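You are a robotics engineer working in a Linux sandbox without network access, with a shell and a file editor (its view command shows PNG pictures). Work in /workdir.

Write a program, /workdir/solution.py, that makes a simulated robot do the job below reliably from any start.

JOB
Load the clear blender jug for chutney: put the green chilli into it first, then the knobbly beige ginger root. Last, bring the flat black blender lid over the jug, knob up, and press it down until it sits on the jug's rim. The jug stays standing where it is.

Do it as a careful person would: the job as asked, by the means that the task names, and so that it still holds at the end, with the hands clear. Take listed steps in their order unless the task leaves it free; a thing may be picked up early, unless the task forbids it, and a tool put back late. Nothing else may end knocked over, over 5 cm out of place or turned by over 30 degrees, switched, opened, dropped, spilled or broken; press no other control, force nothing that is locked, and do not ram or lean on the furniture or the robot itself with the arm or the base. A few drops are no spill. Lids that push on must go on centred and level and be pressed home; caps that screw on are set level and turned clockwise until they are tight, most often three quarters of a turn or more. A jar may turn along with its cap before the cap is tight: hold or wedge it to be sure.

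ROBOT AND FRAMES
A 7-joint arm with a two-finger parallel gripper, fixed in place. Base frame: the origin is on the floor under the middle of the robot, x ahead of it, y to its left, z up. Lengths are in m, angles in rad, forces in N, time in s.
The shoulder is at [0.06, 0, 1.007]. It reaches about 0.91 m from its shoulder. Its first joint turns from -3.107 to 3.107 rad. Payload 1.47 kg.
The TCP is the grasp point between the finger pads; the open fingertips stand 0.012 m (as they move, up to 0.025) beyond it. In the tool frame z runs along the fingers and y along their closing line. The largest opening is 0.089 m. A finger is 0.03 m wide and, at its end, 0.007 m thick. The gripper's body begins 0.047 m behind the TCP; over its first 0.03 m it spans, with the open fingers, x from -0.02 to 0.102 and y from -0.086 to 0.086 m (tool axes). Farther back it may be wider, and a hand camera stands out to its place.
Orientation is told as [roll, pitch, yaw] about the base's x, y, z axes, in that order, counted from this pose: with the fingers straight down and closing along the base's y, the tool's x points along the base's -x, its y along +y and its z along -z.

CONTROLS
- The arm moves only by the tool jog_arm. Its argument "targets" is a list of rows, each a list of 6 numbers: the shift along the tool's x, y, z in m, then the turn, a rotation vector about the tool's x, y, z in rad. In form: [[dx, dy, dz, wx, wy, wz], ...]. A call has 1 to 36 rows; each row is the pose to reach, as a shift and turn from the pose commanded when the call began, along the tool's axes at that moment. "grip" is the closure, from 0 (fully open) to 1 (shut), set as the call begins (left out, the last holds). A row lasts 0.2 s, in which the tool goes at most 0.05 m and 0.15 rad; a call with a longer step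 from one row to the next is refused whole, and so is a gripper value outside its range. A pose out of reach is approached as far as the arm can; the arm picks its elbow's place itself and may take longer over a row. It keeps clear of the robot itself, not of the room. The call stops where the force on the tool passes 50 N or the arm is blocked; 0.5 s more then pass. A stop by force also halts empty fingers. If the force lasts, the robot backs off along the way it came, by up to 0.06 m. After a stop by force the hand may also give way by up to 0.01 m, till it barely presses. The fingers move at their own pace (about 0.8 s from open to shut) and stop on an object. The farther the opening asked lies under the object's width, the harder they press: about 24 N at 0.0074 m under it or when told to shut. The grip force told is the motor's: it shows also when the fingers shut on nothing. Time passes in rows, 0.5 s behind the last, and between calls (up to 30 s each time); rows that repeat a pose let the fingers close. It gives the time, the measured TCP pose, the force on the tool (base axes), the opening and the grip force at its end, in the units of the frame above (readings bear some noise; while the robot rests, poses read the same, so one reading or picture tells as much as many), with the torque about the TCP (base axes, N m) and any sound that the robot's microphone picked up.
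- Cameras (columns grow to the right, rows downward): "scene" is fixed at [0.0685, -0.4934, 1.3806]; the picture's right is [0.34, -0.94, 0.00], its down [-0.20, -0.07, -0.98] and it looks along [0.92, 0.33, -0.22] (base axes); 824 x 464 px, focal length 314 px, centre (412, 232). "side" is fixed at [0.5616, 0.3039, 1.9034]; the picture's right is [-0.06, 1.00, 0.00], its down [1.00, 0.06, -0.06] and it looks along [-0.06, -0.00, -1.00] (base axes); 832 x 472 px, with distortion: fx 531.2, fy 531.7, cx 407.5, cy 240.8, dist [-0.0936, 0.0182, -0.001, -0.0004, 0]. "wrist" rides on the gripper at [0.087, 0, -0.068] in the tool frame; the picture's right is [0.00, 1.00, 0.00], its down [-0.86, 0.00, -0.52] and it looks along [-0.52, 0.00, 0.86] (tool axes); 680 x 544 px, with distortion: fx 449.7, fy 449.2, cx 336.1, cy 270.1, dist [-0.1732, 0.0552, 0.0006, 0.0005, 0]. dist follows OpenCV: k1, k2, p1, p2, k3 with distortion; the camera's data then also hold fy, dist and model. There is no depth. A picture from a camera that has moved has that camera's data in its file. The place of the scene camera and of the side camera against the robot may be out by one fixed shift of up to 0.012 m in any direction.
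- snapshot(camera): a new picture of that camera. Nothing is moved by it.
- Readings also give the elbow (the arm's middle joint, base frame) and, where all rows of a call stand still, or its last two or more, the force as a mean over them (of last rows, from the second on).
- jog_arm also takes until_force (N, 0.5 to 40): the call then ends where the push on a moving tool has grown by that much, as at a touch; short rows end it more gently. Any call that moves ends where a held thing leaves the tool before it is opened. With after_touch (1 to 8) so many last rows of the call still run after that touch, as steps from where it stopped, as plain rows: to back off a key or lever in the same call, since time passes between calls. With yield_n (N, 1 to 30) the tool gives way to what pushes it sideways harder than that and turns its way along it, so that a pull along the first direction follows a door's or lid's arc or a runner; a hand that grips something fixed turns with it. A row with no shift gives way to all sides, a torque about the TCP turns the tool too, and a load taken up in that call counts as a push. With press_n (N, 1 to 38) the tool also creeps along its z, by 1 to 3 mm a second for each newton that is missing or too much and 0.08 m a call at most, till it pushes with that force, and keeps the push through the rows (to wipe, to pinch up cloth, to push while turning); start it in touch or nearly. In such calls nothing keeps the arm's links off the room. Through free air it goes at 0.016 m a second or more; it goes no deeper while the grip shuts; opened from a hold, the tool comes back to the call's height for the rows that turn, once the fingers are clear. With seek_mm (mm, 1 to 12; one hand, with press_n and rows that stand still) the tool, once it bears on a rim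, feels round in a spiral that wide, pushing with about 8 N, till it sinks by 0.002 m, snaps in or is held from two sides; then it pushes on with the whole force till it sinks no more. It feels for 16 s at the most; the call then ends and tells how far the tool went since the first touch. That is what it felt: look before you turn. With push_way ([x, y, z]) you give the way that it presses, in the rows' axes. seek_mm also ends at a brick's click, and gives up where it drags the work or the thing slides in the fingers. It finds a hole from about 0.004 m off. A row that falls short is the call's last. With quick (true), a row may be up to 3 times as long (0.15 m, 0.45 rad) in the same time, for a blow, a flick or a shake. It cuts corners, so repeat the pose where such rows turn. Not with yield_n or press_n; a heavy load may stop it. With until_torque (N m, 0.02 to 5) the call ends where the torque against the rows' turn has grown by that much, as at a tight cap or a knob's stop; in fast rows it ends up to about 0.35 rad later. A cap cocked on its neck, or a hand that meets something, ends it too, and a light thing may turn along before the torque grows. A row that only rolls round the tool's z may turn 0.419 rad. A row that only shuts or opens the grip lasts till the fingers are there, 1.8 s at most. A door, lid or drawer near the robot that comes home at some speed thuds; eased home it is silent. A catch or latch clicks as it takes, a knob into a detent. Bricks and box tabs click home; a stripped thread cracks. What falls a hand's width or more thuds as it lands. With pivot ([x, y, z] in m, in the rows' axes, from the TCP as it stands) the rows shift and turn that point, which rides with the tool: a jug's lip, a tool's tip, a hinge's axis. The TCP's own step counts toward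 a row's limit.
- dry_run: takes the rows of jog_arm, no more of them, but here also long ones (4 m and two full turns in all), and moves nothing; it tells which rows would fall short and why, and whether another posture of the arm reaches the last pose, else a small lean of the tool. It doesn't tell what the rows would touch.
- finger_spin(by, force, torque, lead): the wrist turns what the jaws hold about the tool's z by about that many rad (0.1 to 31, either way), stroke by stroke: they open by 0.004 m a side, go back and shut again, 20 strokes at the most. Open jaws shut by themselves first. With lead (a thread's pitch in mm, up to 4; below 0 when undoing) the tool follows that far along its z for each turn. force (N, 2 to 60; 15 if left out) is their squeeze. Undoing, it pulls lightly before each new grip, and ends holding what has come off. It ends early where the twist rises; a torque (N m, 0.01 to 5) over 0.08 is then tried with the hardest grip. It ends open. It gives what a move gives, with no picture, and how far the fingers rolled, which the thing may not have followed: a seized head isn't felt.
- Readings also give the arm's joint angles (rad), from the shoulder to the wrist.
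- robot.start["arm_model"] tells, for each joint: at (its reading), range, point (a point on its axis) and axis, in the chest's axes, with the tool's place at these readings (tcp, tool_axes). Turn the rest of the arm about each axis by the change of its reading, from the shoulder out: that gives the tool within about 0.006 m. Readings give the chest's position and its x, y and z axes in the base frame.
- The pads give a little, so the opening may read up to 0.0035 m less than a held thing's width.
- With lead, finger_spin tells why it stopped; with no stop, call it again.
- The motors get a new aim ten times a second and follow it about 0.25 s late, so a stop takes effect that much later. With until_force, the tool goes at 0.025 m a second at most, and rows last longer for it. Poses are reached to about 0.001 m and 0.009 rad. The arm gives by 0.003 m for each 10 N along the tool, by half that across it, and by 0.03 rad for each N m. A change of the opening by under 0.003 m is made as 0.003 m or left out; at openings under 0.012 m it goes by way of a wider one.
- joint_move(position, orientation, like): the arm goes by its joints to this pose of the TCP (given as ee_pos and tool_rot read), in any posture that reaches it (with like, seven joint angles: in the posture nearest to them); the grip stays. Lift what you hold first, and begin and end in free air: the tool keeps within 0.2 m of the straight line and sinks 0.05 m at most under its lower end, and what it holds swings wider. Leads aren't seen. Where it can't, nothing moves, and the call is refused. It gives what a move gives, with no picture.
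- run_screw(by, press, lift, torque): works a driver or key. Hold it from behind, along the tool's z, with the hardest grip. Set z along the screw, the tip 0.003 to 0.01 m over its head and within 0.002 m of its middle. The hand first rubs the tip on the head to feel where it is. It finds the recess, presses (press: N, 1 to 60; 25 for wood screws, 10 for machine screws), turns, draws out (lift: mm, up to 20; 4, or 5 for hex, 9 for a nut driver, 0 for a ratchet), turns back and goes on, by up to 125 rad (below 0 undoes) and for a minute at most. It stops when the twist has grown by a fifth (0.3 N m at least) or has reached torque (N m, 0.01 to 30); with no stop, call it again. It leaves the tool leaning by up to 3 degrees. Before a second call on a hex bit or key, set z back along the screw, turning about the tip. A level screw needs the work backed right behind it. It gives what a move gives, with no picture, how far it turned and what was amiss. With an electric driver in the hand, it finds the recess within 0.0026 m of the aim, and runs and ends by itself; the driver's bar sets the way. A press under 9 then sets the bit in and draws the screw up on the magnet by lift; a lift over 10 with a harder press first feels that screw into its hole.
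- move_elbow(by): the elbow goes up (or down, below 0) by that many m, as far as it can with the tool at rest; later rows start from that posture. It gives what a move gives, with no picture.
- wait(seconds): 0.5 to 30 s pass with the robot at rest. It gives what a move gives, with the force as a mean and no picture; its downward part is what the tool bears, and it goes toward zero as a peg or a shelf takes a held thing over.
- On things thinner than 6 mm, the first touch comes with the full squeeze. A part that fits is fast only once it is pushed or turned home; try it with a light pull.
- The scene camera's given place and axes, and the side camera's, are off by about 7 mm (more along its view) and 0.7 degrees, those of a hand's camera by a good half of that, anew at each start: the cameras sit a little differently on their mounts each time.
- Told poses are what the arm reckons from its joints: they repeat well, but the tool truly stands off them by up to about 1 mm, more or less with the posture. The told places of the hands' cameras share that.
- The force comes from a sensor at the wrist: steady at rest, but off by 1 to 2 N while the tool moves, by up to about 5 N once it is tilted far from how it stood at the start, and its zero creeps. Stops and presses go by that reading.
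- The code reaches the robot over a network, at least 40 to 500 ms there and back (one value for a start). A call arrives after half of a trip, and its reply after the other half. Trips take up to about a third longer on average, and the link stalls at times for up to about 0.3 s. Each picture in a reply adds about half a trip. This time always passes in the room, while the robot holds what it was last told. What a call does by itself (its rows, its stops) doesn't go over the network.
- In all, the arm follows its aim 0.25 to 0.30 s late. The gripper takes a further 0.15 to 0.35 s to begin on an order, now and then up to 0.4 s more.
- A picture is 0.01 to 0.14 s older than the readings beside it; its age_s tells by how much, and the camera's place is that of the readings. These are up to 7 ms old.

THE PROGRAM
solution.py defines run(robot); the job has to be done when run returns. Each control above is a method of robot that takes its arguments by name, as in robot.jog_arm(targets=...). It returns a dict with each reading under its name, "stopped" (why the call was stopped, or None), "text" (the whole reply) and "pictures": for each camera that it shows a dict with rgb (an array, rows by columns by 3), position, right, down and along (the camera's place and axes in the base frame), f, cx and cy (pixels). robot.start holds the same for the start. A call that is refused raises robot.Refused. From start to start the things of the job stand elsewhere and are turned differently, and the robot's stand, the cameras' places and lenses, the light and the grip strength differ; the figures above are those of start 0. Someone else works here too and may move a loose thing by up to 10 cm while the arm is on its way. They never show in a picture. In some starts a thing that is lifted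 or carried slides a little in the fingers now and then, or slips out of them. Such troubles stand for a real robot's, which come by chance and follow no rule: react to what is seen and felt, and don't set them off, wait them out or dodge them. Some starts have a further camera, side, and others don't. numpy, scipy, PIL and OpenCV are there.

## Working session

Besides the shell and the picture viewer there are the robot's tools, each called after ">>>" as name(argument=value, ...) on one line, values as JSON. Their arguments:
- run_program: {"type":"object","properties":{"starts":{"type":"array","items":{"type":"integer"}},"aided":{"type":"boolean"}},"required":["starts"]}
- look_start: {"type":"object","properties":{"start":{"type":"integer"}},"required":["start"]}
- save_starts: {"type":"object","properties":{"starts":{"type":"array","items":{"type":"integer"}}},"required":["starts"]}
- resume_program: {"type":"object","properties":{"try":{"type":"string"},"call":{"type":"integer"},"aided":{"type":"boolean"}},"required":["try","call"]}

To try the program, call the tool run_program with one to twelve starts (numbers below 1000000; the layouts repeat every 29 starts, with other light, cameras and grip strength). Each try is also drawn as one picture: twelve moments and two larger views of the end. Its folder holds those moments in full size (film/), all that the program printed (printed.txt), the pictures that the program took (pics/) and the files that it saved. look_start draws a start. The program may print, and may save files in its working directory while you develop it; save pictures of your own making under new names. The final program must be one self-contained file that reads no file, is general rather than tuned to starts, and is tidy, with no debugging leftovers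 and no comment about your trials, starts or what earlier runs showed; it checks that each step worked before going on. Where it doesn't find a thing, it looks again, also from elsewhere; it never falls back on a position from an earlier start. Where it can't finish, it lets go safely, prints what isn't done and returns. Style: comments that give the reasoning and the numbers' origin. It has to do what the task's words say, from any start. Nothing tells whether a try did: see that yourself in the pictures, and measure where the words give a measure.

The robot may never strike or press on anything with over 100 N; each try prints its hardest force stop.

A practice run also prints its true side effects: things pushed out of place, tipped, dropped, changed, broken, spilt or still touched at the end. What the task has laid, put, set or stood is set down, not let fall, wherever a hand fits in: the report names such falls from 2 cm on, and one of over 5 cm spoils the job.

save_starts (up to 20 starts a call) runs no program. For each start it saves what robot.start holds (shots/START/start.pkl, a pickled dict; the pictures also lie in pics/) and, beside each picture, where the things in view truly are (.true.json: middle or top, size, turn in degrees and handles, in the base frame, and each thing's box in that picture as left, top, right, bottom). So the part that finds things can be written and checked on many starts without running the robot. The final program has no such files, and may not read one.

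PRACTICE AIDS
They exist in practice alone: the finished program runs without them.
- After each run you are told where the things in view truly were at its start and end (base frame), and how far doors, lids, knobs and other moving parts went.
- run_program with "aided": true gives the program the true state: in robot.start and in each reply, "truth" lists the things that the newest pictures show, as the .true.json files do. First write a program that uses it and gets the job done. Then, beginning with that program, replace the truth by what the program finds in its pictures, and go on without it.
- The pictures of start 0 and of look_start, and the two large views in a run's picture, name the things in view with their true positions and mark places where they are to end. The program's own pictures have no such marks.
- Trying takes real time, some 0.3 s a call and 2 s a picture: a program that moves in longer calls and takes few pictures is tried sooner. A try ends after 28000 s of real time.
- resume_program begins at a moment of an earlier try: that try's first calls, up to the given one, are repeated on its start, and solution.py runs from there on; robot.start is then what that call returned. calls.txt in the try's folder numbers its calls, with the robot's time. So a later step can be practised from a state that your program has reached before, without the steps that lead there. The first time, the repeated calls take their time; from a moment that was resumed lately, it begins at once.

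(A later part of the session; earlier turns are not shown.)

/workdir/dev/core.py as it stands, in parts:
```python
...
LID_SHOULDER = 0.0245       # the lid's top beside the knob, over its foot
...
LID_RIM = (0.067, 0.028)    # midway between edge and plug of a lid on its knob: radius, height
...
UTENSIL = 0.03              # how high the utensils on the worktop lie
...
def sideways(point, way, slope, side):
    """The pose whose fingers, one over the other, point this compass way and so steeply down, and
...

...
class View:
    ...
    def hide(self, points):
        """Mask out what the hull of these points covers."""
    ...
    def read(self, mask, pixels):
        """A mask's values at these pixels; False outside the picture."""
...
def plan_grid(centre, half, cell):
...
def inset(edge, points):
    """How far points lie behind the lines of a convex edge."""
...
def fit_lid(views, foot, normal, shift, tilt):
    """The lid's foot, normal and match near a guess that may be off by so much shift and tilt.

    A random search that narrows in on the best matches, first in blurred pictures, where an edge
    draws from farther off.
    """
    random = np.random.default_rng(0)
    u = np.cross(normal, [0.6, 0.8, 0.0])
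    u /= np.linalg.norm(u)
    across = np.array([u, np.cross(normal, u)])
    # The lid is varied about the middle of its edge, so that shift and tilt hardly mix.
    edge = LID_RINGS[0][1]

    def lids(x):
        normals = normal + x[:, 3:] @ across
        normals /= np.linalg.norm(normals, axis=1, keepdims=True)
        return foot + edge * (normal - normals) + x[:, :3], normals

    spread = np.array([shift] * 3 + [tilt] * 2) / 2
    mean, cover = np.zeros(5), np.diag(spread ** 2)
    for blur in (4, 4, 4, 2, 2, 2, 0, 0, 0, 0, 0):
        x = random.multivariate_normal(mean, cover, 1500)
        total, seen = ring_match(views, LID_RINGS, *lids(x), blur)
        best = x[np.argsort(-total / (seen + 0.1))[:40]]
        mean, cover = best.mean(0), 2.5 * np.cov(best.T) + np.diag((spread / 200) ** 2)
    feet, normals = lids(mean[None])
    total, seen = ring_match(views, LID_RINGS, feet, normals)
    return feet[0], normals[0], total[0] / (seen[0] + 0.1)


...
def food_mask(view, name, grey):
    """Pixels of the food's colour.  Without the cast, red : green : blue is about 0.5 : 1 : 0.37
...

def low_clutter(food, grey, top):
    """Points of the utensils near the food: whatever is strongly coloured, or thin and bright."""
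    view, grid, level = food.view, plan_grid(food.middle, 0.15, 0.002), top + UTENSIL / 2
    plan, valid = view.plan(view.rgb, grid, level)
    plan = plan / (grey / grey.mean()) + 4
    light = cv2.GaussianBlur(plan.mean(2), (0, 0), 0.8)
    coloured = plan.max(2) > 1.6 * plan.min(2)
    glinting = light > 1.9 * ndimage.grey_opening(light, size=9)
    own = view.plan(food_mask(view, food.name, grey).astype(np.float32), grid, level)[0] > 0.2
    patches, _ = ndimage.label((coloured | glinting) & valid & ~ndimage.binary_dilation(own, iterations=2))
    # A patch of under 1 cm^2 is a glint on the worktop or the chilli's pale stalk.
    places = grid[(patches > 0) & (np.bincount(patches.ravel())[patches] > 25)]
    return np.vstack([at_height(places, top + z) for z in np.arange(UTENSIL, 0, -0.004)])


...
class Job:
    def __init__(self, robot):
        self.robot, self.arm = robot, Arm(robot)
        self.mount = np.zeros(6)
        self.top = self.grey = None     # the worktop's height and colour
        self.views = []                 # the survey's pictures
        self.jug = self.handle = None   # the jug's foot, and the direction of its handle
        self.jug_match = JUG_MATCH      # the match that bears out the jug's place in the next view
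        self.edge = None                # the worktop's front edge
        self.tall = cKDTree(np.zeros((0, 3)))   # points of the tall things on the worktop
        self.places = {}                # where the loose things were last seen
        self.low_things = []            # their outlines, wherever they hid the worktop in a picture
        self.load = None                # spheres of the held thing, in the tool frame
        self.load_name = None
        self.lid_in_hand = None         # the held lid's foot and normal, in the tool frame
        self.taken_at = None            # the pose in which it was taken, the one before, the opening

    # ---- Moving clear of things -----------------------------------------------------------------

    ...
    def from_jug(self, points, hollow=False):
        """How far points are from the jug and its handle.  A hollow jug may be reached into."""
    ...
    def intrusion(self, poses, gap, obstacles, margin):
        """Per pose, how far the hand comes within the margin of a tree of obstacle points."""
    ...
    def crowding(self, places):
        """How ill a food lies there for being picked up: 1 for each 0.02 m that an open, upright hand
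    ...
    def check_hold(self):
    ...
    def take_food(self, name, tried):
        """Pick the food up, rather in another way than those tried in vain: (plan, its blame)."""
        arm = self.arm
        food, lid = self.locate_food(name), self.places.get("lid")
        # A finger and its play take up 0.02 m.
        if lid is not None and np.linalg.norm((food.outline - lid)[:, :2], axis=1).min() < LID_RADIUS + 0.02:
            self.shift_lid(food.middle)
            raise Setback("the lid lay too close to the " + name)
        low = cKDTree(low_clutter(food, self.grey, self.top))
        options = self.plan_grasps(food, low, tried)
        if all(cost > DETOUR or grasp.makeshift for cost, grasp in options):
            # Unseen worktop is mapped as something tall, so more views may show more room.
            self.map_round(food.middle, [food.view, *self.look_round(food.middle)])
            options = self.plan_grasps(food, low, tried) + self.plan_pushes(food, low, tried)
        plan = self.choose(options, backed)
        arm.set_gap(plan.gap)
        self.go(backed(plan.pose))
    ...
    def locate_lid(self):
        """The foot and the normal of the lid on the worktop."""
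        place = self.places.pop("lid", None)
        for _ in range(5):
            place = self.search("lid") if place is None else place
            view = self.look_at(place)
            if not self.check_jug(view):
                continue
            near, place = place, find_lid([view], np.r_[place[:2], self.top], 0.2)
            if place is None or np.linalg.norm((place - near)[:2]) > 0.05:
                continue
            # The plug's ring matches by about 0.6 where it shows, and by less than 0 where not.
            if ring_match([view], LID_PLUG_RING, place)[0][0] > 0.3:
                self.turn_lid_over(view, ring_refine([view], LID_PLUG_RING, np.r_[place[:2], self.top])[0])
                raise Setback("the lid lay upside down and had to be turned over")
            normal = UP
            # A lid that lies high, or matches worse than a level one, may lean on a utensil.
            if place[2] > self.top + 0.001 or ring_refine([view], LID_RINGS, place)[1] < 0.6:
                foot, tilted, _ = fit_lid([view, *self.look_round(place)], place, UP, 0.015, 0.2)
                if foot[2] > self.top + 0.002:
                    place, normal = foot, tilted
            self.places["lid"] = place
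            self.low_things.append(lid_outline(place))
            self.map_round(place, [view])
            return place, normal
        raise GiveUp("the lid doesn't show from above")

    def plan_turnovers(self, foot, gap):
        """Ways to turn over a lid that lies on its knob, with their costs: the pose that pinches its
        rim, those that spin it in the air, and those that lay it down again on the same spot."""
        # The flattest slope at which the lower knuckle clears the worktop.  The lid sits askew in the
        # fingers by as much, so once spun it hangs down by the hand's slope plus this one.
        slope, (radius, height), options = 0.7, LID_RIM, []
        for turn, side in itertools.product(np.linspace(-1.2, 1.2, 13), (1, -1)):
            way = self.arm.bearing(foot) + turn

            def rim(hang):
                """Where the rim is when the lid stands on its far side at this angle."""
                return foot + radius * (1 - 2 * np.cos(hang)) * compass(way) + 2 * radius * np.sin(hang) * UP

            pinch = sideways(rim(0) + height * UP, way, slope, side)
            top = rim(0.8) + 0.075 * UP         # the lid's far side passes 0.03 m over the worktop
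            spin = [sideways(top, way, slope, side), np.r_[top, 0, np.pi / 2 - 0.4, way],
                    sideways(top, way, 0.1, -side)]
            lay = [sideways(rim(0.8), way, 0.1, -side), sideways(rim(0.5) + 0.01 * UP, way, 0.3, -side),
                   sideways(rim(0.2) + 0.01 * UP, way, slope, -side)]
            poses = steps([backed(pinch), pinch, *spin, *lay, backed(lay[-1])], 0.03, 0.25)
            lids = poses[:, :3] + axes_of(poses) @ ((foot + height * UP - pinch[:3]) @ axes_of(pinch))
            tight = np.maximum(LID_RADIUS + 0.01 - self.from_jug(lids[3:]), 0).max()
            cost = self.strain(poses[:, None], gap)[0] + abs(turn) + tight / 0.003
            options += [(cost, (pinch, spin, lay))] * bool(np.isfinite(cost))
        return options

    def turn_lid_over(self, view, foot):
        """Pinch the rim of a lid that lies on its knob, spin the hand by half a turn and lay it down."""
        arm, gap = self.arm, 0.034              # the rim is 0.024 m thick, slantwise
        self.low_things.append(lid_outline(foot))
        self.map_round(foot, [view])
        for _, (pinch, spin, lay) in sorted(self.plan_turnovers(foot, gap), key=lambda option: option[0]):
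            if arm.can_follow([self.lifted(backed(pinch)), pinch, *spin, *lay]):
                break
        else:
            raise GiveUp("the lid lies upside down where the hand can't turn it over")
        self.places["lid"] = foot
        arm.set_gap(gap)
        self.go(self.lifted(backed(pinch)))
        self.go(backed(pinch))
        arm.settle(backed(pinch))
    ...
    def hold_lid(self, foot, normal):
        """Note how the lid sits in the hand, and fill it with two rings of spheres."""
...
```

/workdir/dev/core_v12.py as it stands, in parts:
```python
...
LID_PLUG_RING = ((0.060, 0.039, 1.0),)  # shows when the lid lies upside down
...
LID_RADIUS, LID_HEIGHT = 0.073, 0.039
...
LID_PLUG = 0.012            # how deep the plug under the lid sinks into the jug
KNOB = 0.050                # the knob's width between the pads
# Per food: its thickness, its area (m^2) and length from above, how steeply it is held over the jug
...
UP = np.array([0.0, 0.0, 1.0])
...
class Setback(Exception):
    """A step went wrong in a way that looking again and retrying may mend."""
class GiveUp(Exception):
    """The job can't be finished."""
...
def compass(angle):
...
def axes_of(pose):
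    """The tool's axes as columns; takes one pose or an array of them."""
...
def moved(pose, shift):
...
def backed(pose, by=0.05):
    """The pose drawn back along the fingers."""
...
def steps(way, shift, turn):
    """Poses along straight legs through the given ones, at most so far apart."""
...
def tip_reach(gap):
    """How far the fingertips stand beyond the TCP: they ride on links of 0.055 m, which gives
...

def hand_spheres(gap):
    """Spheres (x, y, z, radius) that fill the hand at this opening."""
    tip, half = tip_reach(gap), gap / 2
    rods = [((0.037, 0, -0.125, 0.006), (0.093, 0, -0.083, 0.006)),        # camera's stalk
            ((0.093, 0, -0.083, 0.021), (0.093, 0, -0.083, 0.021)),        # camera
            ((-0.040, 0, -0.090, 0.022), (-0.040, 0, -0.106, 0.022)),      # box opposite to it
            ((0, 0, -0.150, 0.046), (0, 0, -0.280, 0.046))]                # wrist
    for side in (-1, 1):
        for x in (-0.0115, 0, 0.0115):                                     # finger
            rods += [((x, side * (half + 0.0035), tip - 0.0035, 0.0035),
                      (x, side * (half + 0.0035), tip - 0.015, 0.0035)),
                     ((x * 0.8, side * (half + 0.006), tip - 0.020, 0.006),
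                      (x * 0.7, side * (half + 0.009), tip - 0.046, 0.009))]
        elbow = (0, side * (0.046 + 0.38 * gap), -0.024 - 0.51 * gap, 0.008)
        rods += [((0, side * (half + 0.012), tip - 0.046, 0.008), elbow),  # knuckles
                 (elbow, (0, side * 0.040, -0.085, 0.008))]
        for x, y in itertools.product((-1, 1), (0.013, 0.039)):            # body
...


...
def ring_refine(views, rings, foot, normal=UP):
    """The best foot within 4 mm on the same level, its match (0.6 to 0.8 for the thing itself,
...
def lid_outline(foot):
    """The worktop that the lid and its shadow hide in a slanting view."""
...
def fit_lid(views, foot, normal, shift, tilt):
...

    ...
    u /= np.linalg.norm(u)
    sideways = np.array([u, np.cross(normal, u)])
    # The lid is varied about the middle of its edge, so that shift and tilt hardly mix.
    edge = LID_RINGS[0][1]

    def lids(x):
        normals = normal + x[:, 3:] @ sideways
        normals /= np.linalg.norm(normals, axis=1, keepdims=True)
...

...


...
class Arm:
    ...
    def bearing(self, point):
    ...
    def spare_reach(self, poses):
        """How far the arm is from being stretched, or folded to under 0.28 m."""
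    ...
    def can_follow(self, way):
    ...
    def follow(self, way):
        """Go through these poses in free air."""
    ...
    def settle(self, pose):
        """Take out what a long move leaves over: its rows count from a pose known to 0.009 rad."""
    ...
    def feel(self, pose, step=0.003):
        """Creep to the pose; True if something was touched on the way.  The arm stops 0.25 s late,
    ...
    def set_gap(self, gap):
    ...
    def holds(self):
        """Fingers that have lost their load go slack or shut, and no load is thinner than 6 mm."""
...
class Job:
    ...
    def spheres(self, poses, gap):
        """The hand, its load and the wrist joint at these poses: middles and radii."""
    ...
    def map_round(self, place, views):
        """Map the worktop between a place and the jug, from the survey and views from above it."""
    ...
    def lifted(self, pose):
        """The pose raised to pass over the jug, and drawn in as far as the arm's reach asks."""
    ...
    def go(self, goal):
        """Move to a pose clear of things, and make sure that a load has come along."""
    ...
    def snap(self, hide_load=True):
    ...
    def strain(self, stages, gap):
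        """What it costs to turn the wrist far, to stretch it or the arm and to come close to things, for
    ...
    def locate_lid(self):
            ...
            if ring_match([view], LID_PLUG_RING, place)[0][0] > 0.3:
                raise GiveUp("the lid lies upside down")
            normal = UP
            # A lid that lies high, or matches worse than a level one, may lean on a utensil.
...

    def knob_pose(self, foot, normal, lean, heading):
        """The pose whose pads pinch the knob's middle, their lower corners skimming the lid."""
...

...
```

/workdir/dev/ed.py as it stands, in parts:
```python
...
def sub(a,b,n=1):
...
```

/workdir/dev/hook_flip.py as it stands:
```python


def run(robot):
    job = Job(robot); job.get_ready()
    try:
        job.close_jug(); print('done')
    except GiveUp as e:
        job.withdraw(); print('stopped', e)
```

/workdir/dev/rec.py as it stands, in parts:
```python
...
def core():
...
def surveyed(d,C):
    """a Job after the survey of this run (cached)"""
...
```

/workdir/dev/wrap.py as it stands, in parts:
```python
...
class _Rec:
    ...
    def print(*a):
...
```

View /workdir/v/m063.png

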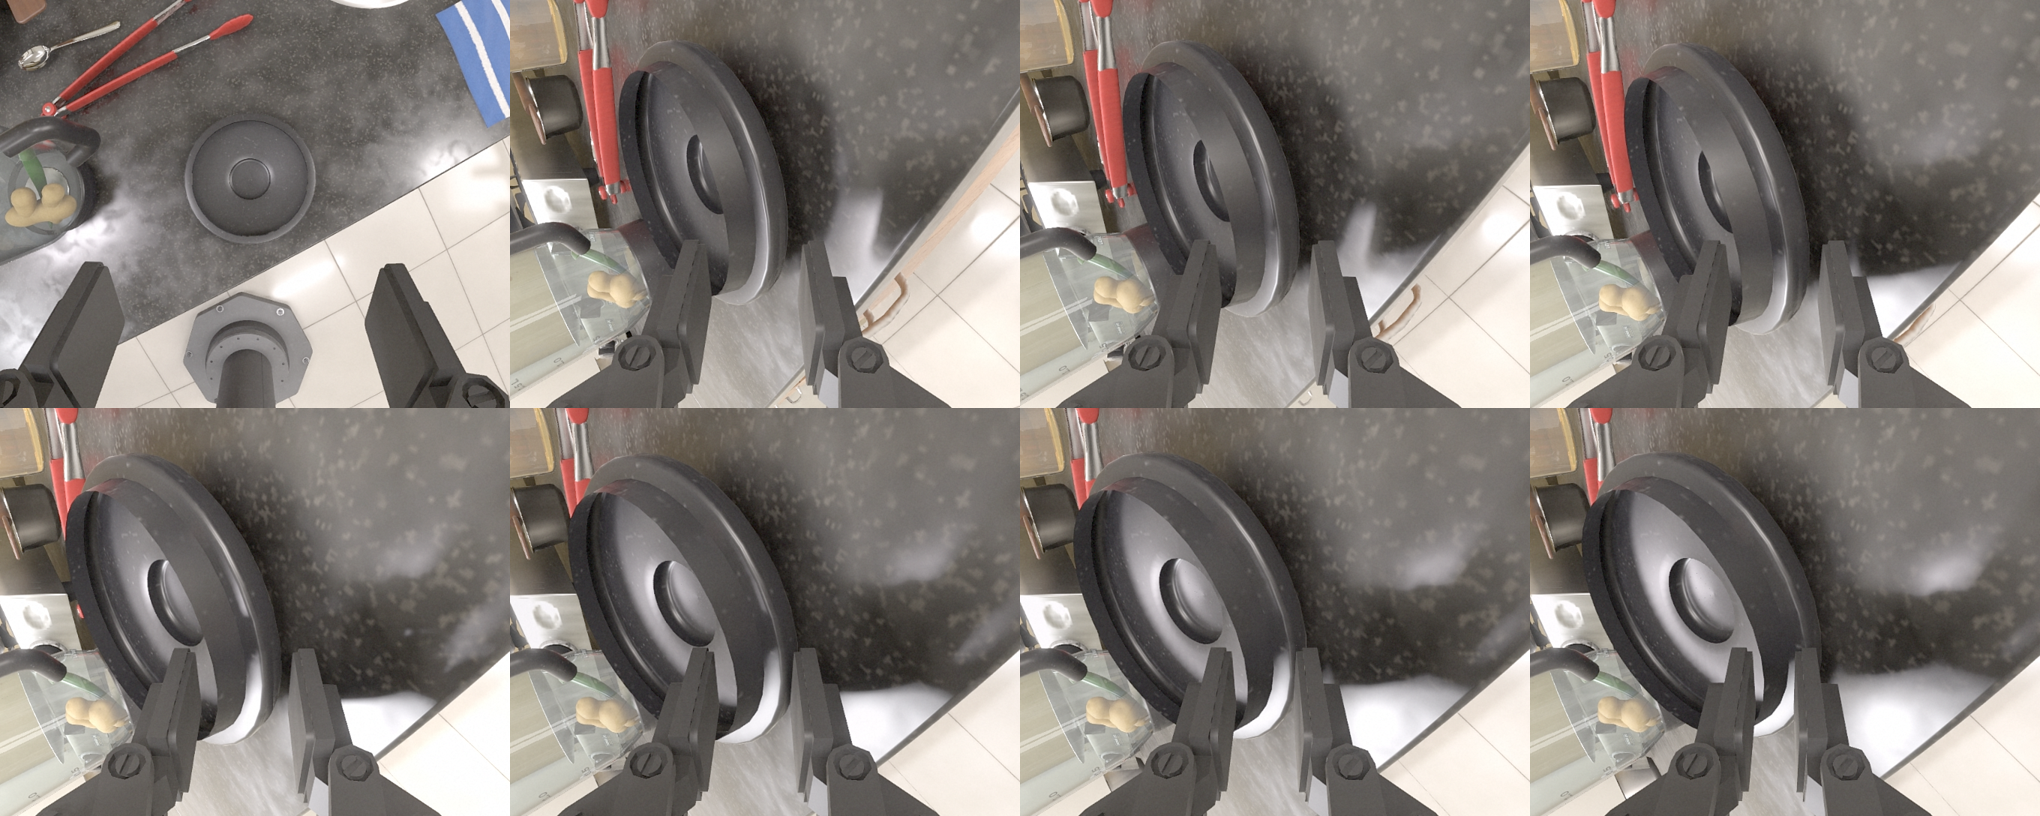

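```bash
cd /workdir && cat dev/rec.py | head -60; cat > dev/e17.py <<'E'
from ed import *
import shutil; shutil.copy('/workdir/dev/core_v12.py', P)
sub('''KNOB = 0.050 ''','''LID_RIM = 0.022             # the lid's thickness at its rim, plug included
KNOB = 0.050 ''')
sub('''def hand_spheres(''','''def sideways(tip, way, slope, side, gap):
    """The pose whose fingers, one over the other, point this compass way and so steeply down, with
    the lower pad's tip at this point.  The side, 1 or -1, is that of the camera."""
    pose = np.r_[tip, side * (np.pi / 2 - slope), 0, way + side * np.pi / 2]
    _, closing, along = axes_of(pose).T
    return moved(pose, closing * np.sign(closing[2]) * gap / 2 - along * tip_reach(gap))


def hand_spheres(''')
sub('''    sideways = np.array([u, np.cross(normal, u)])
''','''    across = np.array([u, np.cross(normal, u)])
''')
sub('''x[:, 3:] @ sideways''','''x[:, 3:] @ across''')
sub('''                raise GiveUp("the lid lies upside down")
''','''                self.turn_lid_over(view, ring_refine([view], LID_PLUG_RING, np.r_[place[:2], self.top])[0])
                raise Setback("the lid lay upside down and had to be turned over")
''')
sub('''    def knob_pose(self''','''    def plan_turnovers(self, foot, gap):
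        """Ways to turn over a lid that lies on its knob, with their costs: the poses that bring a finger
        under its edge and raise that, those that spin it in the air, and those that lay it down again."""
        slope, options = 0.6, []                # the flattest at which the lower knuckle clears the worktop
        for turn, side in itertools.product(np.linspace(-1.3, 1.3, 14), (1, -1)):
            way = self.arm.bearing(foot) + turn

            def at(inward, height, side, gap):
                tip = foot + (inward - LID_RADIUS) * compass(way) + height * UP
                return sideways(tip, way, slope, side, gap)

            take = [at(0.018, 0.008, side, gap), at(0.042, 0.068, side, LID_RIM)]
            hanging = [np.r_[foot + 0.19 * UP, 0, 0, way + s * np.pi / 2] for s in (side, -side)]
            lay = [at(0.035, 0.065, -side, LID_RIM), at(0.016, 0.009, -side, gap)]
            spin = [moved(take[1], 0.035 * UP), *hanging, moved(lay[0], 0.035 * UP)]
            poses = steps([backed(take[0]), *take, *spin, *lay, backed(lay[1])], 0.03, 0.25)
            cost = self.strain(poses[:, None], gap)[0] + abs(turn)
            options += [(cost, (take, spin, lay))] * bool(np.isfinite(cost))
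        return options

    def turn_lid_over(self, view, foot):
        """Take a lid that lies on its knob by the rim, spin it by half a turn and lay it down."""
        arm, gap = self.arm, 0.06
        self.low_things.append(lid_outline(foot))
        self.map_round(foot, [view])
        for _, (take, spin, lay) in sorted(self.plan_turnovers(foot, gap), key=lambda option: option[0]):
            if arm.can_follow([self.lifted(backed(take[0])), *take, *spin, *lay]):
                break
        else:
            raise GiveUp("the lid lies upside down where the hand can't turn it over")
        self.places["lid"] = foot
        arm.set_gap(gap)
        self.go(self.lifted(backed(take[0])))
        self.go(backed(take[0]))
        arm.settle(backed(take[0]))
        arm.feel(take[0]); self.snap()
        arm.feel((take[0]+take[1])/2); self.snap()
        arm.feel(take[1]); self.snap()
        arm.set_gap(0); self.snap()
        if not (arm.holds() and abs(arm.gap - LID_RIM) < 0.006):
            raise GiveUp("the fingers didn't close on the upturned lid's rim")
        for pose in spin:
            arm.follow([pose]); self.snap()
        arm.feel(lay[0]); self.snap()
        arm.set_gap(gap); self.snap()
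        self.places["lid"] = foot
        for pose in (lay[1], backed(lay[1])):
            arm.feel(pose, step=0.005); self.snap()
        arm.follow([self.lifted(arm.pose)])

    def knob_pose(self''')
E
cd dev && python3 e17.py && cat > t32.py <<'E'
from rec import *
C=core(); r,job=surveyed('061_start157',C); job.low_things=[C.lid_outline(job.places['lid'])]
foot=job.places.pop('lid'); job.map_round(foot,[])
o=sorted(job.plan_turnovers(foot,0.06),key=lambda o:o[0]); print(len(o),[round(x[0],1) for x in o])
take,spin,lay=o[0][1]
np.set_printoptions(precision=3,suppress=True)
for q,g in [(take[0],.06),(take[1],.06)]+[(q,.024) for q in spin]+[(q,.06) for q in lay]:
    pts,rad=job.spheres(q,g); h=(pts[0,:,2]-rad)-job.top; k=np.argsort(h); body=C.hand_spheres(g)
    print(q,'low %.4f'%h.min(),'knuckle %.4f'%h[:-1][body[:,2]<-0.03].min(),'reach %.3f'%job.arm.spare_reach(q), C.axes_of(q)[:,2])
E
python3 t32.py
```

```text
import pickle,glob,sys,numpy as np
def load(d): return pickle.load(open('/workdir/runs/%s/rec.pkl'%d,'rb'))
import cv2
sys.path.insert(0,'/workdir')
def pic(r,n): return r['log'][n-1][2]['pictures']['wrist']
def show(items,out,cols=3,scale=0.75):
    ims=[]
    for d,n in items:
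        im=pic(load(d) if isinstance(d,str) else d,n)['rgb'].copy()
        im=np.ascontiguousarray((255*(im/255.)**0.7).astype(np.uint8))
        cv2.putText(im,'%s %d'%(d if isinstance(d,str) else '',n),(5,20),0,0.7,(255,255,0),2); ims.append(im)
    grid(ims,out,cols,scale)
def grid(ims,out,cols=3,scale=0.75):
    ims=[cv2.resize(i,None,fx=scale,fy=scale,interpolation=cv2.INTER_AREA) for i in ims]
    while len(ims)%cols: ims.append(np.zeros_like(ims[0]))
    cv2.imwrite('/workdir/v/'+out,np.vstack([np.hstack(ims[i:i+cols]) for i in range(0,len(ims),cols)])[...,::-1])
import importlib.util
def core():
    sp=importlib.util.spec_from_file_location('core','/workdir/dev/core.py'); m=importlib.util.module_from_spec(sp); sp.loader.exec_module(m); return m
class Refused(Exception): pass
class Replay:
    """feeds recorded replies to the program"""
    Refused=Refused
    def __init__(s,r): s.start=r['start']; s.log=r['log']; s.n=0
    def __getattr__(s,name):
        def call(**kw):
            n,k,rep=s.log[s.n]; s.n+=1
            assert n==name,(s.n,n,name)
            if isinstance(rep,str): raise Refused(rep)
            return rep
        return call
def surveyed(d,C):
    """a Job after the survey of this run (cached)"""
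    import os
    r=load(d); rb=Replay(r); job=C.Job(rb); f='/workdir/runs/%s/survey.pkl'%d
    if os.path.exists(f):
        job.__dict__.update(pickle.load(open(f,'rb'))); job.views=[view(C,r,job,i+1) for i,l in enumerate(r['log']) if l[0]=='snapshot' and i<17]
    else:
        job.survey(0); pickle.dump({k:getattr(job,k) for k in ('mount','top','grey','jug','handle','places')},open(f,'wb'))
    return r,job
def view(C,r,job,n):
    k=n-2
    while isinstance(r['log'][k][2],str) or 'ee_pos' not in r['log'][k][2]: k-=1
    job.arm.note(r['log'][k][2])
    return C.View(pic(r,n),job.arm.pose,job.arm.gap,job.mount)
def truth(r,n,name):
    for t in r['log'][n-1][2].get('truth') or []:
        if t['name']==name: return t
class Stop(BaseException): pass
def state(d,upto,hook=None,src='/workdir/dev/core.py'):
    """the Job's fields just after call upto of that run (cached); needs the code that made the run"""
    import os,types
    f='/workdir/runs/%s/state%d.pkl'%(d,upto); r=load(d)
    if not os.path.exists(f):
        m=types.ModuleType('m'); exec(open(src).read()+(open(hook).read() if hook else ''),m.__dict__); m.print=lambda *a:None
        r2=dict(r); r2['log']=r['log'][:upto]+[('stop',0,0)]; rb=Replay(r2); rb.truth={}; job=m.Job(rb); m.Job=lambda robot:job
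        try: m.run(rb)
        except (AssertionError,TypeError,IndexError) as e: assert rb.n>=upto,(rb.n,e)
        pickle.dump({k:v for k,v in job.__dict__.items() if k not in('robot','arm','views')},open(f,'wb'))
    C=core(); r,job=surveyed(d,C); job.__dict__.update(pickle.load(open(f,'rb')))
7 [np.float64(0.9), np.float64(1.0), np.float64(1.2), np.float64(1.3), np.float64(1.4), np.float64(2.3), np.float64(3.1)]
[ 0.586  0.121  0.844 -0.971  0.    -0.578] low 0.0036 knuckle 0.0106 reach 0.070 [ 0.451  0.691 -0.565]
[ 0.591  0.13   0.891 -0.971  0.    -0.578] low 0.0502 knuckle 0.0572 reach 0.072 [ 0.451  0.691 -0.565]
[ 0.591  0.13   0.926 -0.971  0.    -0.578] low 0.0931 knuckle 0.0931 reach 0.074 [ 0.451  0.691 -0.565]
[ 0.616  0.168  0.99   0.     0.    -0.578] low 0.1651 knuckle 0.2122 reach 0.094 [ 0.  0. -1.]
[0.616 0.168 0.99  0.    0.    2.564] low 0.1651 knuckle 0.2122 reach 0.094 [ 0.  0. -1.]
[0.587 0.124 0.923 0.971 0.    2.564] low 0.0901 knuckle 0.0901 reach 0.070 [ 0.451  0.691 -0.565]
[0.587 0.124 0.888 0.971 0.    2.564] low 0.0472 knuckle 0.0542 reach 0.069 [ 0.451  0.691 -0.565]
[0.585 0.12  0.845 0.971 0.    2.564] low 0.0046 knuckle 0.0116 reach 0.068 [ 0.451  0.691 -0.565]
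```

```bash
cd /workdir && cat dev/core.py dev/hook_flip.py dev/wrap.py > solution.py && python3 -c "import ast;ast.parse(open('solution.py').read())"
```

```text
(no output)
```

>>> resume_program(try="060_start157", call=89, aided=true)

```text
start 157: the program ran to its end; ended at 281 s after 36 calls; force stops 0; side effects: mixer lid on the floor; picture: runs/064_start157/film.png
truly, at the start (base frame, m): chilli middle [0.319, 0.393, 0.81], turned 127.0 degrees; blender jug middle [0.555, 0.379, 0.903], turned -45.0 degrees; ginger root middle [0.259, 0.675, 0.814], turned -93.0 degrees; blender lid middle [0.644, 0.106, 0.819], turned 171.0 degrees
truly, at the end (base frame, m): chilli middle [0.549, 0.392, 0.854], turned 12.0 degrees; blender jug middle [0.555, 0.379, 0.903], turned -45.0 degrees; ginger root middle [0.522, 0.385, 0.857], turned -57.0 degrees; blender lid middle [0.204, -0.551, 0.09], turned 6.0 degrees; tongs middle [0.735, 0.347, 0.815], turned -42.0 degrees; oil spoon middle [0.718, 0.435, 0.807], turned 127.0 degrees
truly, parts that move: right burner knob turns from 0 (shut) to 170 (open) degrees: 0 at the start, 0 to 0 on the way, 0 at the end; right pot cupboard door turns from 0 (shut) to 108 (open) degrees: 0 at the start, 0 to 0 on the way, 0 at the end; top right drawers drawer slides from 0 (shut) to 475 (open) mm: 0 at the start, 0 to 0 on the way, 0 at the end
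stopped the fingers didn't close on the upturned lid's rim
```

```bash
cd /workdir && cp dev/core_v12.py solution.py; cat > dev/mm.py <<'E'
import sys,glob
from PIL import Image, ImageDraw
d=sys.argv[1]; n=int(sys.argv[2]); skip=int(sys.argv[3]) if len(sys.argv)>3 else 0
fs=sorted(glob.glob(f'/workdir/runs/{d}/pics/*_wrist.png'),key=lambda f:int(f.split('/')[-1].split('_')[0]))
fs=fs[len(fs)-n-skip:len(fs)-skip]
ims=[Image.open(f).convert('RGB').point(lambda v:int(255*(v/255)**0.6)).resize((425,340)) for f in fs]
c=min(4,n); M=Image.new('RGB',(425*c,340*((n+c-1)//c)))
for i,(im,f) in enumerate(zip(ims,fs)):
    ImageDraw.Draw(im).text((4,4),f.split('/')[-1],fill=(255,255,0)); M.paste(im,((i%c)*425,(i//c)*340))
M.save('/workdir/v/mm.png')
E
python3 dev/mm.py 064_start157 4; tail -18 runs/064_start157/log.txt | sed 's/chi\[.*lid\[/lid[/' | cut -c1-260
```

```text
20 snap   lid[0.619,0.169,0.819]/163.0/180
21 dry_ {'targets': 34} every row is in reach 
22 jog_ {'targets': 1,'grip': 0.3258426966292135} 251.0 [0.5755,0.153,1.099] [0.0,0.483,-2.854] F[-0.2,-0.5,0.1] gap 0.0595 q[0.3,-0.2,-0.0,2.0,-0.0,0.8,0.0]   
23 jog_ {'targets': 20} 256.0 [0.5667,0.089,1.0856] [-0.971,0.005,2.564] F[-0.1,-0.4,0.6] gap 0.0595 q[0.2,-0.2,-0.3,2.2,1.1,0.9,-0.1]   
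24 jog_ {'targets': 7} 258.5 [0.5652,0.0899,0.8718] [-0.972,-0.002,2.569] F[0.2,-1.0,0.5] gap 0.0595 q[0.2,0.2,-0.3,2.3,1.6,0.9,-0.8]   
25 jog_ {'targets': 2} 259.9 [0.567,0.0883,0.8729] [-0.97,-0.002,2.569] F[0.0,-0.8,0.3] gap 0.0595 q[0.2,0.2,-0.3,2.3,1.6,0.9,-0.8]   
26 jog_ {'targets': 17,'until_force': 3.5} 264.2 [0.5892,0.1241,0.8436] [-0.97,-0.002,2.562] F[0.0,-0.7,0.4] gap 0.0595 q[0.2,0.3,-0.2,2.2,1.7,0.8,-0.8]   
27 snap   lid[0.625,0.18,0.819]/164.0/180
28 jog_ {'targets': 9,'until_force': 3.5} 267.7 [0.5914,0.1277,0.8677] [-0.971,0.0,2.56] F[0.0,-1.0,0.0] gap 0.0595 q[0.3,0.3,-0.2,2.3,1.7,0.8,-0.8]   
29 snap   lid[0.628,0.184,0.825]/163.0/167
30 jog_ {'targets': 8,'until_force': 3.5} 271.1 [0.595,0.1316,0.8914] [-0.97,-0.002,2.569] F[0.0,-0.6,-0.3] gap 0.0595 q[0.3,0.2,-0.2,2.2,1.6,0.8,-0.7]   
31 snap   lid[0.632,0.189,0.833]/162.0/157
32 jog_ {'targets': 1,'grip': 1.0} 274.2 [0.5949,0.1318,0.8906] [-0.968,-0.002,2.569] F[0.1,-0.7,0.2] gap 0.0128 q[0.3,0.2,-0.2,2.2,1.6,0.8,-0.7]   
33 snap   lid[0.639,0.2,0.842]/162.0/150
34 wait {'seconds': 1.0} 276.8 [0.5949,0.1318,0.8907] [-0.968,-0.002,2.569] F[-0.1,-0.8,0.3] gap 0.0128 q[0.3,0.2,-0.2,2.2,1.6,0.8,-0.7]   
35 jog_ {'targets': 6} 279.1 [0.5935,0.1321,1.0778] [-0.968,-0.002,2.569] F[-0.1,-0.7,-0.6] gap 0.0128 q[0.3,-0.1,-0.2,2.1,1.1,0.8,-0.1]   
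36 jog_ {'targets': 1,'grip': 0.0} 281.3 [0.5932,0.1316,1.0775] [-0.968,0.0,2.569] F[0.0,-0.7,0.3] gap 0.089 q[0.3,-0.1,-0.2,2.1,1.1,0.8,-0.1]  thud,thud,thud 
>>> stopped the fingers didn't close on the upturned lid's rim
```

View /workdir/v/mm.png

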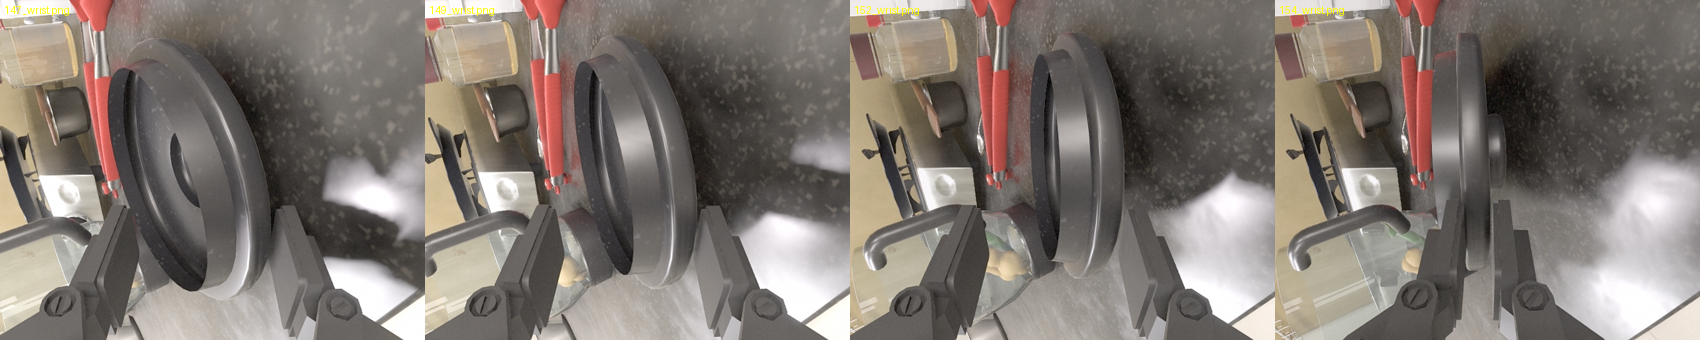

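```bash
cd /workdir && cat > dev/e17.py <<'E'
from ed import *
import shutil; shutil.copy('/workdir/dev/core_v12.py', P)
sub('''KNOB = 0.050 ''','''LID_FLANGE = 0.013          # the thickness of its edge between the pads
KNOB = 0.050 ''')
sub('''def hand_spheres(''','''def sideways(tip, way, slope, side, gap):
    """The pose whose fingers, one over the other, point this compass way and so steeply down, with
    the lower pad's tip at this point.  The side, 1 or -1, is that of the camera."""
    pose = np.r_[tip, side * (np.pi / 2 - slope), 0, way + side * np.pi / 2]
    _, closing, along = axes_of(pose).T
    return moved(pose, closing * np.sign(closing[2]) * gap / 2 - along * tip_reach(gap))


def hand_spheres(''')
sub('''    sideways = np.array([u, np.cross(normal, u)])
''','''    across = np.array([u, np.cross(normal, u)])
''')
sub('''x[:, 3:] @ sideways''','''x[:, 3:] @ across''')
sub('''def low_clutter(food, grey, top):
    """Points of the utensils near the food: whatever is strongly coloured, or thin and bright."""
    view, grid, level = food.view, plan_grid(food.middle, 0.15, 0.002), top + UTENSIL / 2
''','''def low_clutter(view, middle, own, grey, top):
    """Points of the utensils near a thing with this middle and its own mask in the view: whatever
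    else is strongly coloured, or thin and bright."""
    grid, level = plan_grid(middle, 0.15, 0.002), top + UTENSIL / 2
''')
sub('''view.plan(food_mask(view, food.name, grey).astype(np.float32), grid, level)''','''view.plan(own.astype(np.float32), grid, level)''')
sub('''cKDTree(low_clutter(food, self.grey, self.top))''','''cKDTree(low_clutter(food.view, food.middle, food_mask(food.view, name, self.grey), self.grey, self.top))''')
sub('''        low = cKDTree(low_clutter(food.view, food.middle, food_mask(food.view, name, self.grey), self.grey, self.top))''',
'''        own = food_mask(food.view, name, self.grey)
        low = cKDTree(low_clutter(food.view, food.middle, own, self.grey, self.top))''')
sub('''        self.taken_at = None            # the pose in which it was taken, the one before, the opening
''','''        self.taken_at = None            # the pose in which it was taken, the one before, the opening
        self.turnovers = []             # the first pose of each try at turning the lid over
''')
sub('''                raise GiveUp("the lid lies upside down")
''','''                self.turn_lid_over(view, ring_refine([view], LID_PLUG_RING, np.r_[place[:2], self.top])[0])
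                raise Setback("the lid lay upside down and had to be turned over")
''')
sub('''    def knob_pose(self''','''    def plan_turnovers(self, foot, gap, low):
        """Ways to turn over a lid that lies on its knob, with their costs.  Each is a list of poses: a
        finger under its edge, that edge raised, four to spin it in the air, two to lay it down."""
        slope, options = 0.6, []                # the flattest at which the lower knuckle clears the worktop
        for turn, side, back in itertools.product(np.linspace(-1.3, 1.3, 14), (1, -1), (0, 0.03, 0.06)):
            way = self.arm.bearing(foot) + turn
            spot = foot - back * compass(way)   # where it is spun and laid down

            def at(middle, inward, height, side, gap):
                tip = middle + (inward - LID_RADIUS) * compass(way) + height * UP
                return sideways(tip, way, slope, side, gap)

            # The fingertip gets 0.01 m under the edge.  Standing on its far side, the lid lies square
            # to the pads when that tip is 0.075 m up; knob up, it stands on its plug and so 0.01 m higher.
            take = [at(foot, 0.012, 0.008, side, gap), at(foot, 0.038, 0.075, side, LID_FLANGE)]
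            lay = [at(spot, 0.034, 0.078, -side, LID_FLANGE), at(spot, 0.008, 0.009, -side, gap)]
            hanging = [np.r_[spot + (2 * LID_RADIUS + 0.045) * UP, 0, 0, pose[5]] for pose in (take[0], lay[0])]
            plan = [*take, moved(take[1], 0.035 * UP), *hanging, moved(lay[0], 0.035 * UP), *lay]
            poses = steps([backed(plan[0]), *plan, backed(plan[-1])], 0.03, 0.25)
            cost = abs(turn) + back / 0.06 + self.crowding(spot) + self.strain(poses[:, None], gap)[0]
            cost += self.intrusion(np.array([plan[0], plan[-1]]), gap, low, 0.005).sum() / 0.003
            cost += 2 * sum((abs(pose[3:] - plan[0][3:]) < 0.3).all() for pose in self.turnovers)
            if np.isfinite(cost) and self.from_jug(spot + 0.14 * UP) > LID_RADIUS + 0.01:
                options.append((cost, plan))
        return options

    def turn_lid_over(self, view, foot):
        """Take a lid that lies on its knob by the edge, spin it by half a turn and lay it down again."""
        arm, gap = self.arm, 0.06               # the upper finger has to pass over the plug
        self.low_things.append(lid_outline(foot))
        self.map_round(foot, [view])
        around = copy.copy(view)
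        around.hide(lid_outline(foot + LID_SHOULDER * UP))
        low = low_clutter(view, foot, ~around.free, self.grey, self.top)
        options = self.plan_turnovers(foot, gap, cKDTree(low[inset(self.edge, low) > 0]))
        plans = (plan for _, plan in sorted(options, key=lambda option: option[0])[:25])
        plan = next((plan for plan in plans if arm.can_follow([self.lifted(backed(plan[0])), *plan])), None)
        # Each try in vain shoves the lid a little, so there are only a few.
        if plan is None or len(self.turnovers) >= 5:
            raise GiveUp("the lid lies upside down and the hand can't turn it over")
        under, pinch, *spin, standing, flat = plan
        self.places["lid"] = foot
        self.turnovers.append(under)
        arm.set_gap(gap)
        self.go(self.lifted(backed(under)))
        self.go(backed(under))
        arm.settle(backed(under))
        if not (arm.feel(under) or arm.feel(pinch)):
            arm.set_gap(0)
        self.snap() #DEV
        if not arm.holds():
            arm.set_gap(gap)
            arm.follow([backed(arm.pose)])
            raise Setback("the fingers didn't close on the upturned lid's edge")
        del self.places["lid"]
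        self.taken_at = arm.pose, spin[0], gap
        self.hold_lid(np.array([0, -0.011, tip_reach(0) + LID_RADIUS - 0.01]), np.array([0.0, 1.0, 0.0]))
        for pose in spin: arm.follow([pose]); self.snap() #DEV
        arm.follow(spin[-1:])
        self.check_hold()
        self.taken_at = standing, spin[-1], gap
        arm.feel(standing)
        self.snap() #DEV
        # With its far side on the worktop, the lid rides down on the lower finger.
        arm.set_gap(gap)
        self.snap() #DEV
        self.load, self.places["lid"] = None, np.r_[spin[1][:2], self.top]
        arm.feel(flat, step=0.005)
        self.snap() #DEV
        arm.follow([backed(arm.pose), self.lifted(backed(arm.pose))])

    def knob_pose(self''')
E
cd dev && python3 e17.py && cat > t32.py <<'E'
from rec import *
import time
C=core(); r,job=surveyed('061_start157',C); job.low_things=[C.lid_outline(job.places['lid'])]
foot=job.places.pop('lid'); job.map_round(foot,[])
t=time.time()
o=sorted(job.plan_turnovers(foot,0.06,C.cKDTree(np.zeros((0,3)))),key=lambda o:o[0]); print(time.time()-t,len(o),[round(float(x[0]),1) for x in o])
np.set_printoptions(precision=3,suppress=True)
for q in o[0][1]: print(q)
E
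python3 t32.py; cd ..; cat dev/core.py dev/hook_flip.py dev/wrap.py > solution.py
```

```text
6.123356103897095 21 [0.9, 1.0, 1.2, 1.3, 1.4, 1.4, 1.5, 1.7, 1.8, 1.9, 2.3, 2.3, 2.5, 2.6, 2.6, 2.8, 3.2, 3.2, 3.7, 3.9, 4.5]
[ 0.582  0.116  0.844 -0.971  0.    -0.578]
[ 0.588  0.124  0.894 -0.971  0.    -0.578]
[ 0.588  0.124  0.929 -0.971  0.    -0.578]
[ 0.616  0.168  0.991  0.     0.    -0.578]
[0.616 0.168 0.991 0.    0.    2.564]
[0.585 0.121 0.932 0.971 0.    2.564]
[0.585 0.121 0.897 0.971 0.    2.564]
[0.58  0.113 0.845 0.971 0.    2.564]
```

>>> resume_program(try="060_start157", call=89, aided=true)

```text
start 157: the program ran to its end; ended at 371 s after 75 calls; force stops 0; side effects: none; picture: runs/065_start157/film.png
truly, at the start (base frame, m): chilli middle [0.319, 0.393, 0.81], turned 127.0 degrees; blender jug middle [0.555, 0.379, 0.903], turned -45.0 degrees; ginger root middle [0.259, 0.675, 0.814], turned -93.0 degrees; blender lid middle [0.644, 0.106, 0.819], turned 171.0 degrees
truly, at the end (base frame, m): chilli middle [0.549, 0.392, 0.854], turned 12.0 degrees; blender jug middle [0.555, 0.379, 0.903], turned -45.0 degrees; ginger root middle [0.521, 0.385, 0.856], turned -56.0 degrees; blender lid middle [0.536, 0.395, 1.012], turned -10.0 degrees; tongs middle [0.735, 0.347, 0.815], turned -42.0 degrees; oil spoon middle [0.718, 0.435, 0.807], turned 127.0 degrees; right burner knob middle [0.574, 0.611, 0.881], turned to 0.0 degrees (shut 0.0, open 170.0)
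truly, parts that move: right burner knob turns from 0 (shut) to 170 (open) degrees: 0 at the start, 0 to 0 on the way, 0 at the end; right pot cupboard door turns from 0 (shut) to 108 (open) degrees: 0 at the start, 0 to 0 on the way, 0 at the end; top right drawers drawer slides from 0 (shut) to 475 (open) mm: 0 at the start, 0 to 0 on the way, 0 at the end
done
```

```bash
cd /workdir && cp dev/core_v12.py solution.py; sed -n '20,58p' runs/065_start157/log.txt | sed 's/chi\[.*lid\[/lid[/' | cut -c1-200; ls runs/065_start157/pics | grep png | tr '\n' ' '
```

```text
20 snap   lid[0.619,0.169,0.819]/163.0/180
21 dry_ {'targets': 34} every row is in reach 
22 jog_ {'targets': 1,'grip': 0.3258426966292135} 257.2 [0.5731,0.1547,1.0994] [0.0,0.485,-2.847] F[-0.1,-0.7,0.1] gap 0.0595 q[0.3,-0.2,-0.0,2.0,-0.0,0.8,0.0]   
23 jog_ {'targets': 20} 262.3 [0.5624,0.0838,1.0859] [-0.967,-0.002,2.562] F[0.0,-0.6,0.2] gap 0.0595 q[0.2,-0.2,-0.3,2.2,1.0,0.9,-0.1]   
24 jog_ {'targets': 7} 264.7 [0.5644,0.0843,0.8725] [-0.972,-0.002,2.567] F[0.1,-0.8,0.2] gap 0.0595 q[0.2,0.2,-0.3,2.3,1.6,0.9,-0.8]   
25 jog_ {'targets': 2} 266.1 [0.5627,0.0845,0.873] [-0.972,0.007,2.567] F[0.1,-0.7,0.2] gap 0.0595 q[0.2,0.2,-0.3,2.3,1.6,0.9,-0.8]   
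26 jog_ {'targets': 17,'until_force': 3.5} 270.5 [0.5858,0.1191,0.8444] [-0.972,-0.002,2.567] F[0.0,-0.7,0.4] gap 0.0595 q[0.3,0.3,-0.3,2.3,1.7,0.8,-0.8]   
27 jog_ {'targets': 17,'until_force': 3.5} 274.9 [0.5905,0.1259,0.8939] [-0.972,-0.002,2.566] F[0.0,-0.6,-0.2] gap 0.0595 q[0.3,0.2,-0.3,2.3,1.6,0.8,-0.7]   
28 jog_ {'targets': 1,'grip': 1.0} 276.9 [0.5904,0.1259,0.8935] [-0.971,-0.002,2.566] F[-0.2,-0.9,0.4] gap 0.0128 q[0.3,0.2,-0.3,2.3,1.6,0.8,-0.7]   
29 snap   lid[0.636,0.195,0.842]/160.0/149
30 jog_ {'targets': 2} 278.9 [0.5905,0.1262,0.9303] [-0.971,-0.002,2.566] F[0.0,-0.7,-0.6] gap 0.0128 q[0.3,0.1,-0.3,2.3,1.5,0.8,-0.6]   
31 snap   lid[0.635,0.195,0.879]/160.0/149
32 jog_ {'targets': 9} 282.4 [0.6191,0.1707,0.9901] [0.002,0.003,2.562] F[0.1,-0.4,-1.1] gap 0.0128 q[0.5,0.4,-0.3,1.5,0.1,1.3,0.8]   
33 snap   lid[0.621,0.174,0.894]/145.0/93
34 jog_ {'targets': 27} 289.5 [0.6193,0.1699,0.991] [0.002,0.0,-0.574] F[-0.2,-0.5,-1.0] gap 0.0128 q[0.2,0.4,0.1,1.5,-0.0,1.3,-2.2]   
35 snap   lid[0.618,0.168,0.895]/-35.0/93
36 jog_ {'targets': 9} 293.3 [0.5879,0.1228,0.9324] [0.972,0.003,-0.574] F[0.0,-0.9,-0.6] gap 0.0125 q[-1.4,0.8,1.5,2.4,0.4,0.2,-3.0]   
37 snap   lid[0.632,0.189,0.878]/-49.0/36
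38 jog_ {'targets': 2} 295.4 [0.5894,0.1236,0.932] [0.969,-0.005,-0.572] F[-0.2,-0.6,-0.6] gap 0.0125 q[-1.4,0.8,1.5,2.4,0.4,0.2,-3.0]   
39 jog_ {'targets': 12,'until_force': 3.5} 298.9 [0.5878,0.1233,0.9032] [0.97,0.004,-0.579] F[0.1,-0.8,-0.6] gap 0.0125 q[-1.3,0.9,1.4,2.4,-0.0,0.1,-2.8] stopped in row 12: the force on the tool chang
40 snap   lid[0.634,0.19,0.851]/-50.0/33
41 jog_ {'targets': 1,'grip': 0.3258426966292135} 301.6 [0.588,0.1233,0.9035] [0.97,0.004,-0.579] F[-0.1,-0.8,0.4] gap 0.0605 q[-1.3,0.9,1.4,2.4,-0.0,0.1,-2.8]   
42 snap   lid[0.622,0.172,0.819]/-41.0/0
43 jog_ {'targets': 12,'until_force': 3.5} 305.4 [0.5849,0.1178,0.8631] [0.97,0.0,-0.579] F[-0.4,-0.3,1.7] gap 0.0605 q[-1.3,1.0,1.3,2.4,-0.2,0.0,-2.7] stopped in row 11: the force on the tool changed
44 snap   lid[0.623,0.172,0.819]/-41.0/0
45 jog_ {'targets': 8} 308.7 [0.5616,0.0828,1.0859] [0.97,0.0,-0.581] F[-0.2,-0.8,0.0] gap 0.0605 q[-1.8,0.9,1.9,2.3,-0.2,0.5,-2.4]   
>>> the lid lay upside down and had to be turned over
46 wait {'seconds': 1.0} 310.6 [0.5615,0.0829,1.0856] [0.97,0.0,-0.579] F[-0.1,-0.7,0.1] gap 0.0605 q[-1.8,0.9,1.9,2.3,-0.2,0.5,-2.4]   
47 jog_ {'targets': 31} 317.8 [0.5761,0.1571,1.0995] [0.0,0.485,-2.845] F[-0.2,-0.7,-0.3] gap 0.0605 q[-2.3,0.2,2.7,2.0,-0.1,0.8,0.1]   
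48 jog_ {'targets': 1,'grip': 0.0} 319.8 [0.5761,0.1571,1.0995] [0.0,0.485,-2.843] F[-0.2,-0.7,-0.3] gap 0.089 q[-2.3,0.2,2.7,2.0,-0.1,0.8,0.1]   
49 join  324.0 [0.5758,0.1568,1.0995] [-0.002,0.482,-2.847] F[-0.2,-0.7,-0.4] gap 0.089 q[0.3,-0.2,0.0,2.0,0.0,0.8,-0.0]   
50 snap   lid[0.623,0.172,0.819]/-41.0/0
51 dry_ {'targets': 4} every row is in reach 
52 jog_ {'targets': 1,'grip': 0.2359550561797752} 329.0 [0.5758,0.1569,1.0995] [-0.002,0.482,-2.847] F[0.0,-0.6,-0.1] gap 0.0678 q[0.3,-0.2,0.0,2.0,0.0,0.8,-0.0]   
53 jog_ {'targets': 7} 331.4 [0.6216,0.1705,0.8991] [-0.002,0.099,-2.845] F[0.1,-0.7,-0.6] gap 0.0678 q[0.3,0.4,0.0,1.8,-0.0,0.9,0.0]   
54 snap   lid[0.623,0.172,0.819]/-41.0/0
55 jog_ {'targets': 2} 333.5 [0.6212,0.1707,0.8684] [0.006,0.103,-2.845] F[0.1,-0.7,-0.3] gap 0.0678 q[0.3,0.4,0.0,1.8,-0.0,0.8,0.0]   
56 jog_ {'targets': 10,'until_force': 3.5} 336.5 [0.621,0.1711,0.8505] [-0.002,0.097,-2.846] F[-0.1,-0.6,-0.3] gap 0.0678 q[0.3,0.4,0.0,1.8,-0.0,0.8,0.0]   
57 jog_ {'targets': 1,'grip': 1.0} 338.9 [0.621,0.1711,0.8507] [-0.002,0.097,-2.846] F[-0.5,-0.7,2.2] gap 0.0518 q[0.3,0.4,0.0,1.8,-0.0,0.8,0.0]   
118_wrist.png 120_wrist.png 123_wrist.png 125_wrist.png 127_wrist.png 130_wrist.png 132_wrist.png 135_wrist.png 139_wrist.png 150_wrist.png 152_wrist.png 154_wrist.png 157_wrist.png 159_wrist.png 162_wrist.png 164_wrist.png 167_wrist.png 174_wrist.png 178_wrist.png 182_wrist.png 187_wrist.png 197_wrist.png 199_wrist.png 201_wrist.png 
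```

```bash
cd /workdir && python3 dev/mm.py 065_start157 8 8
```

```text
(no output)
```

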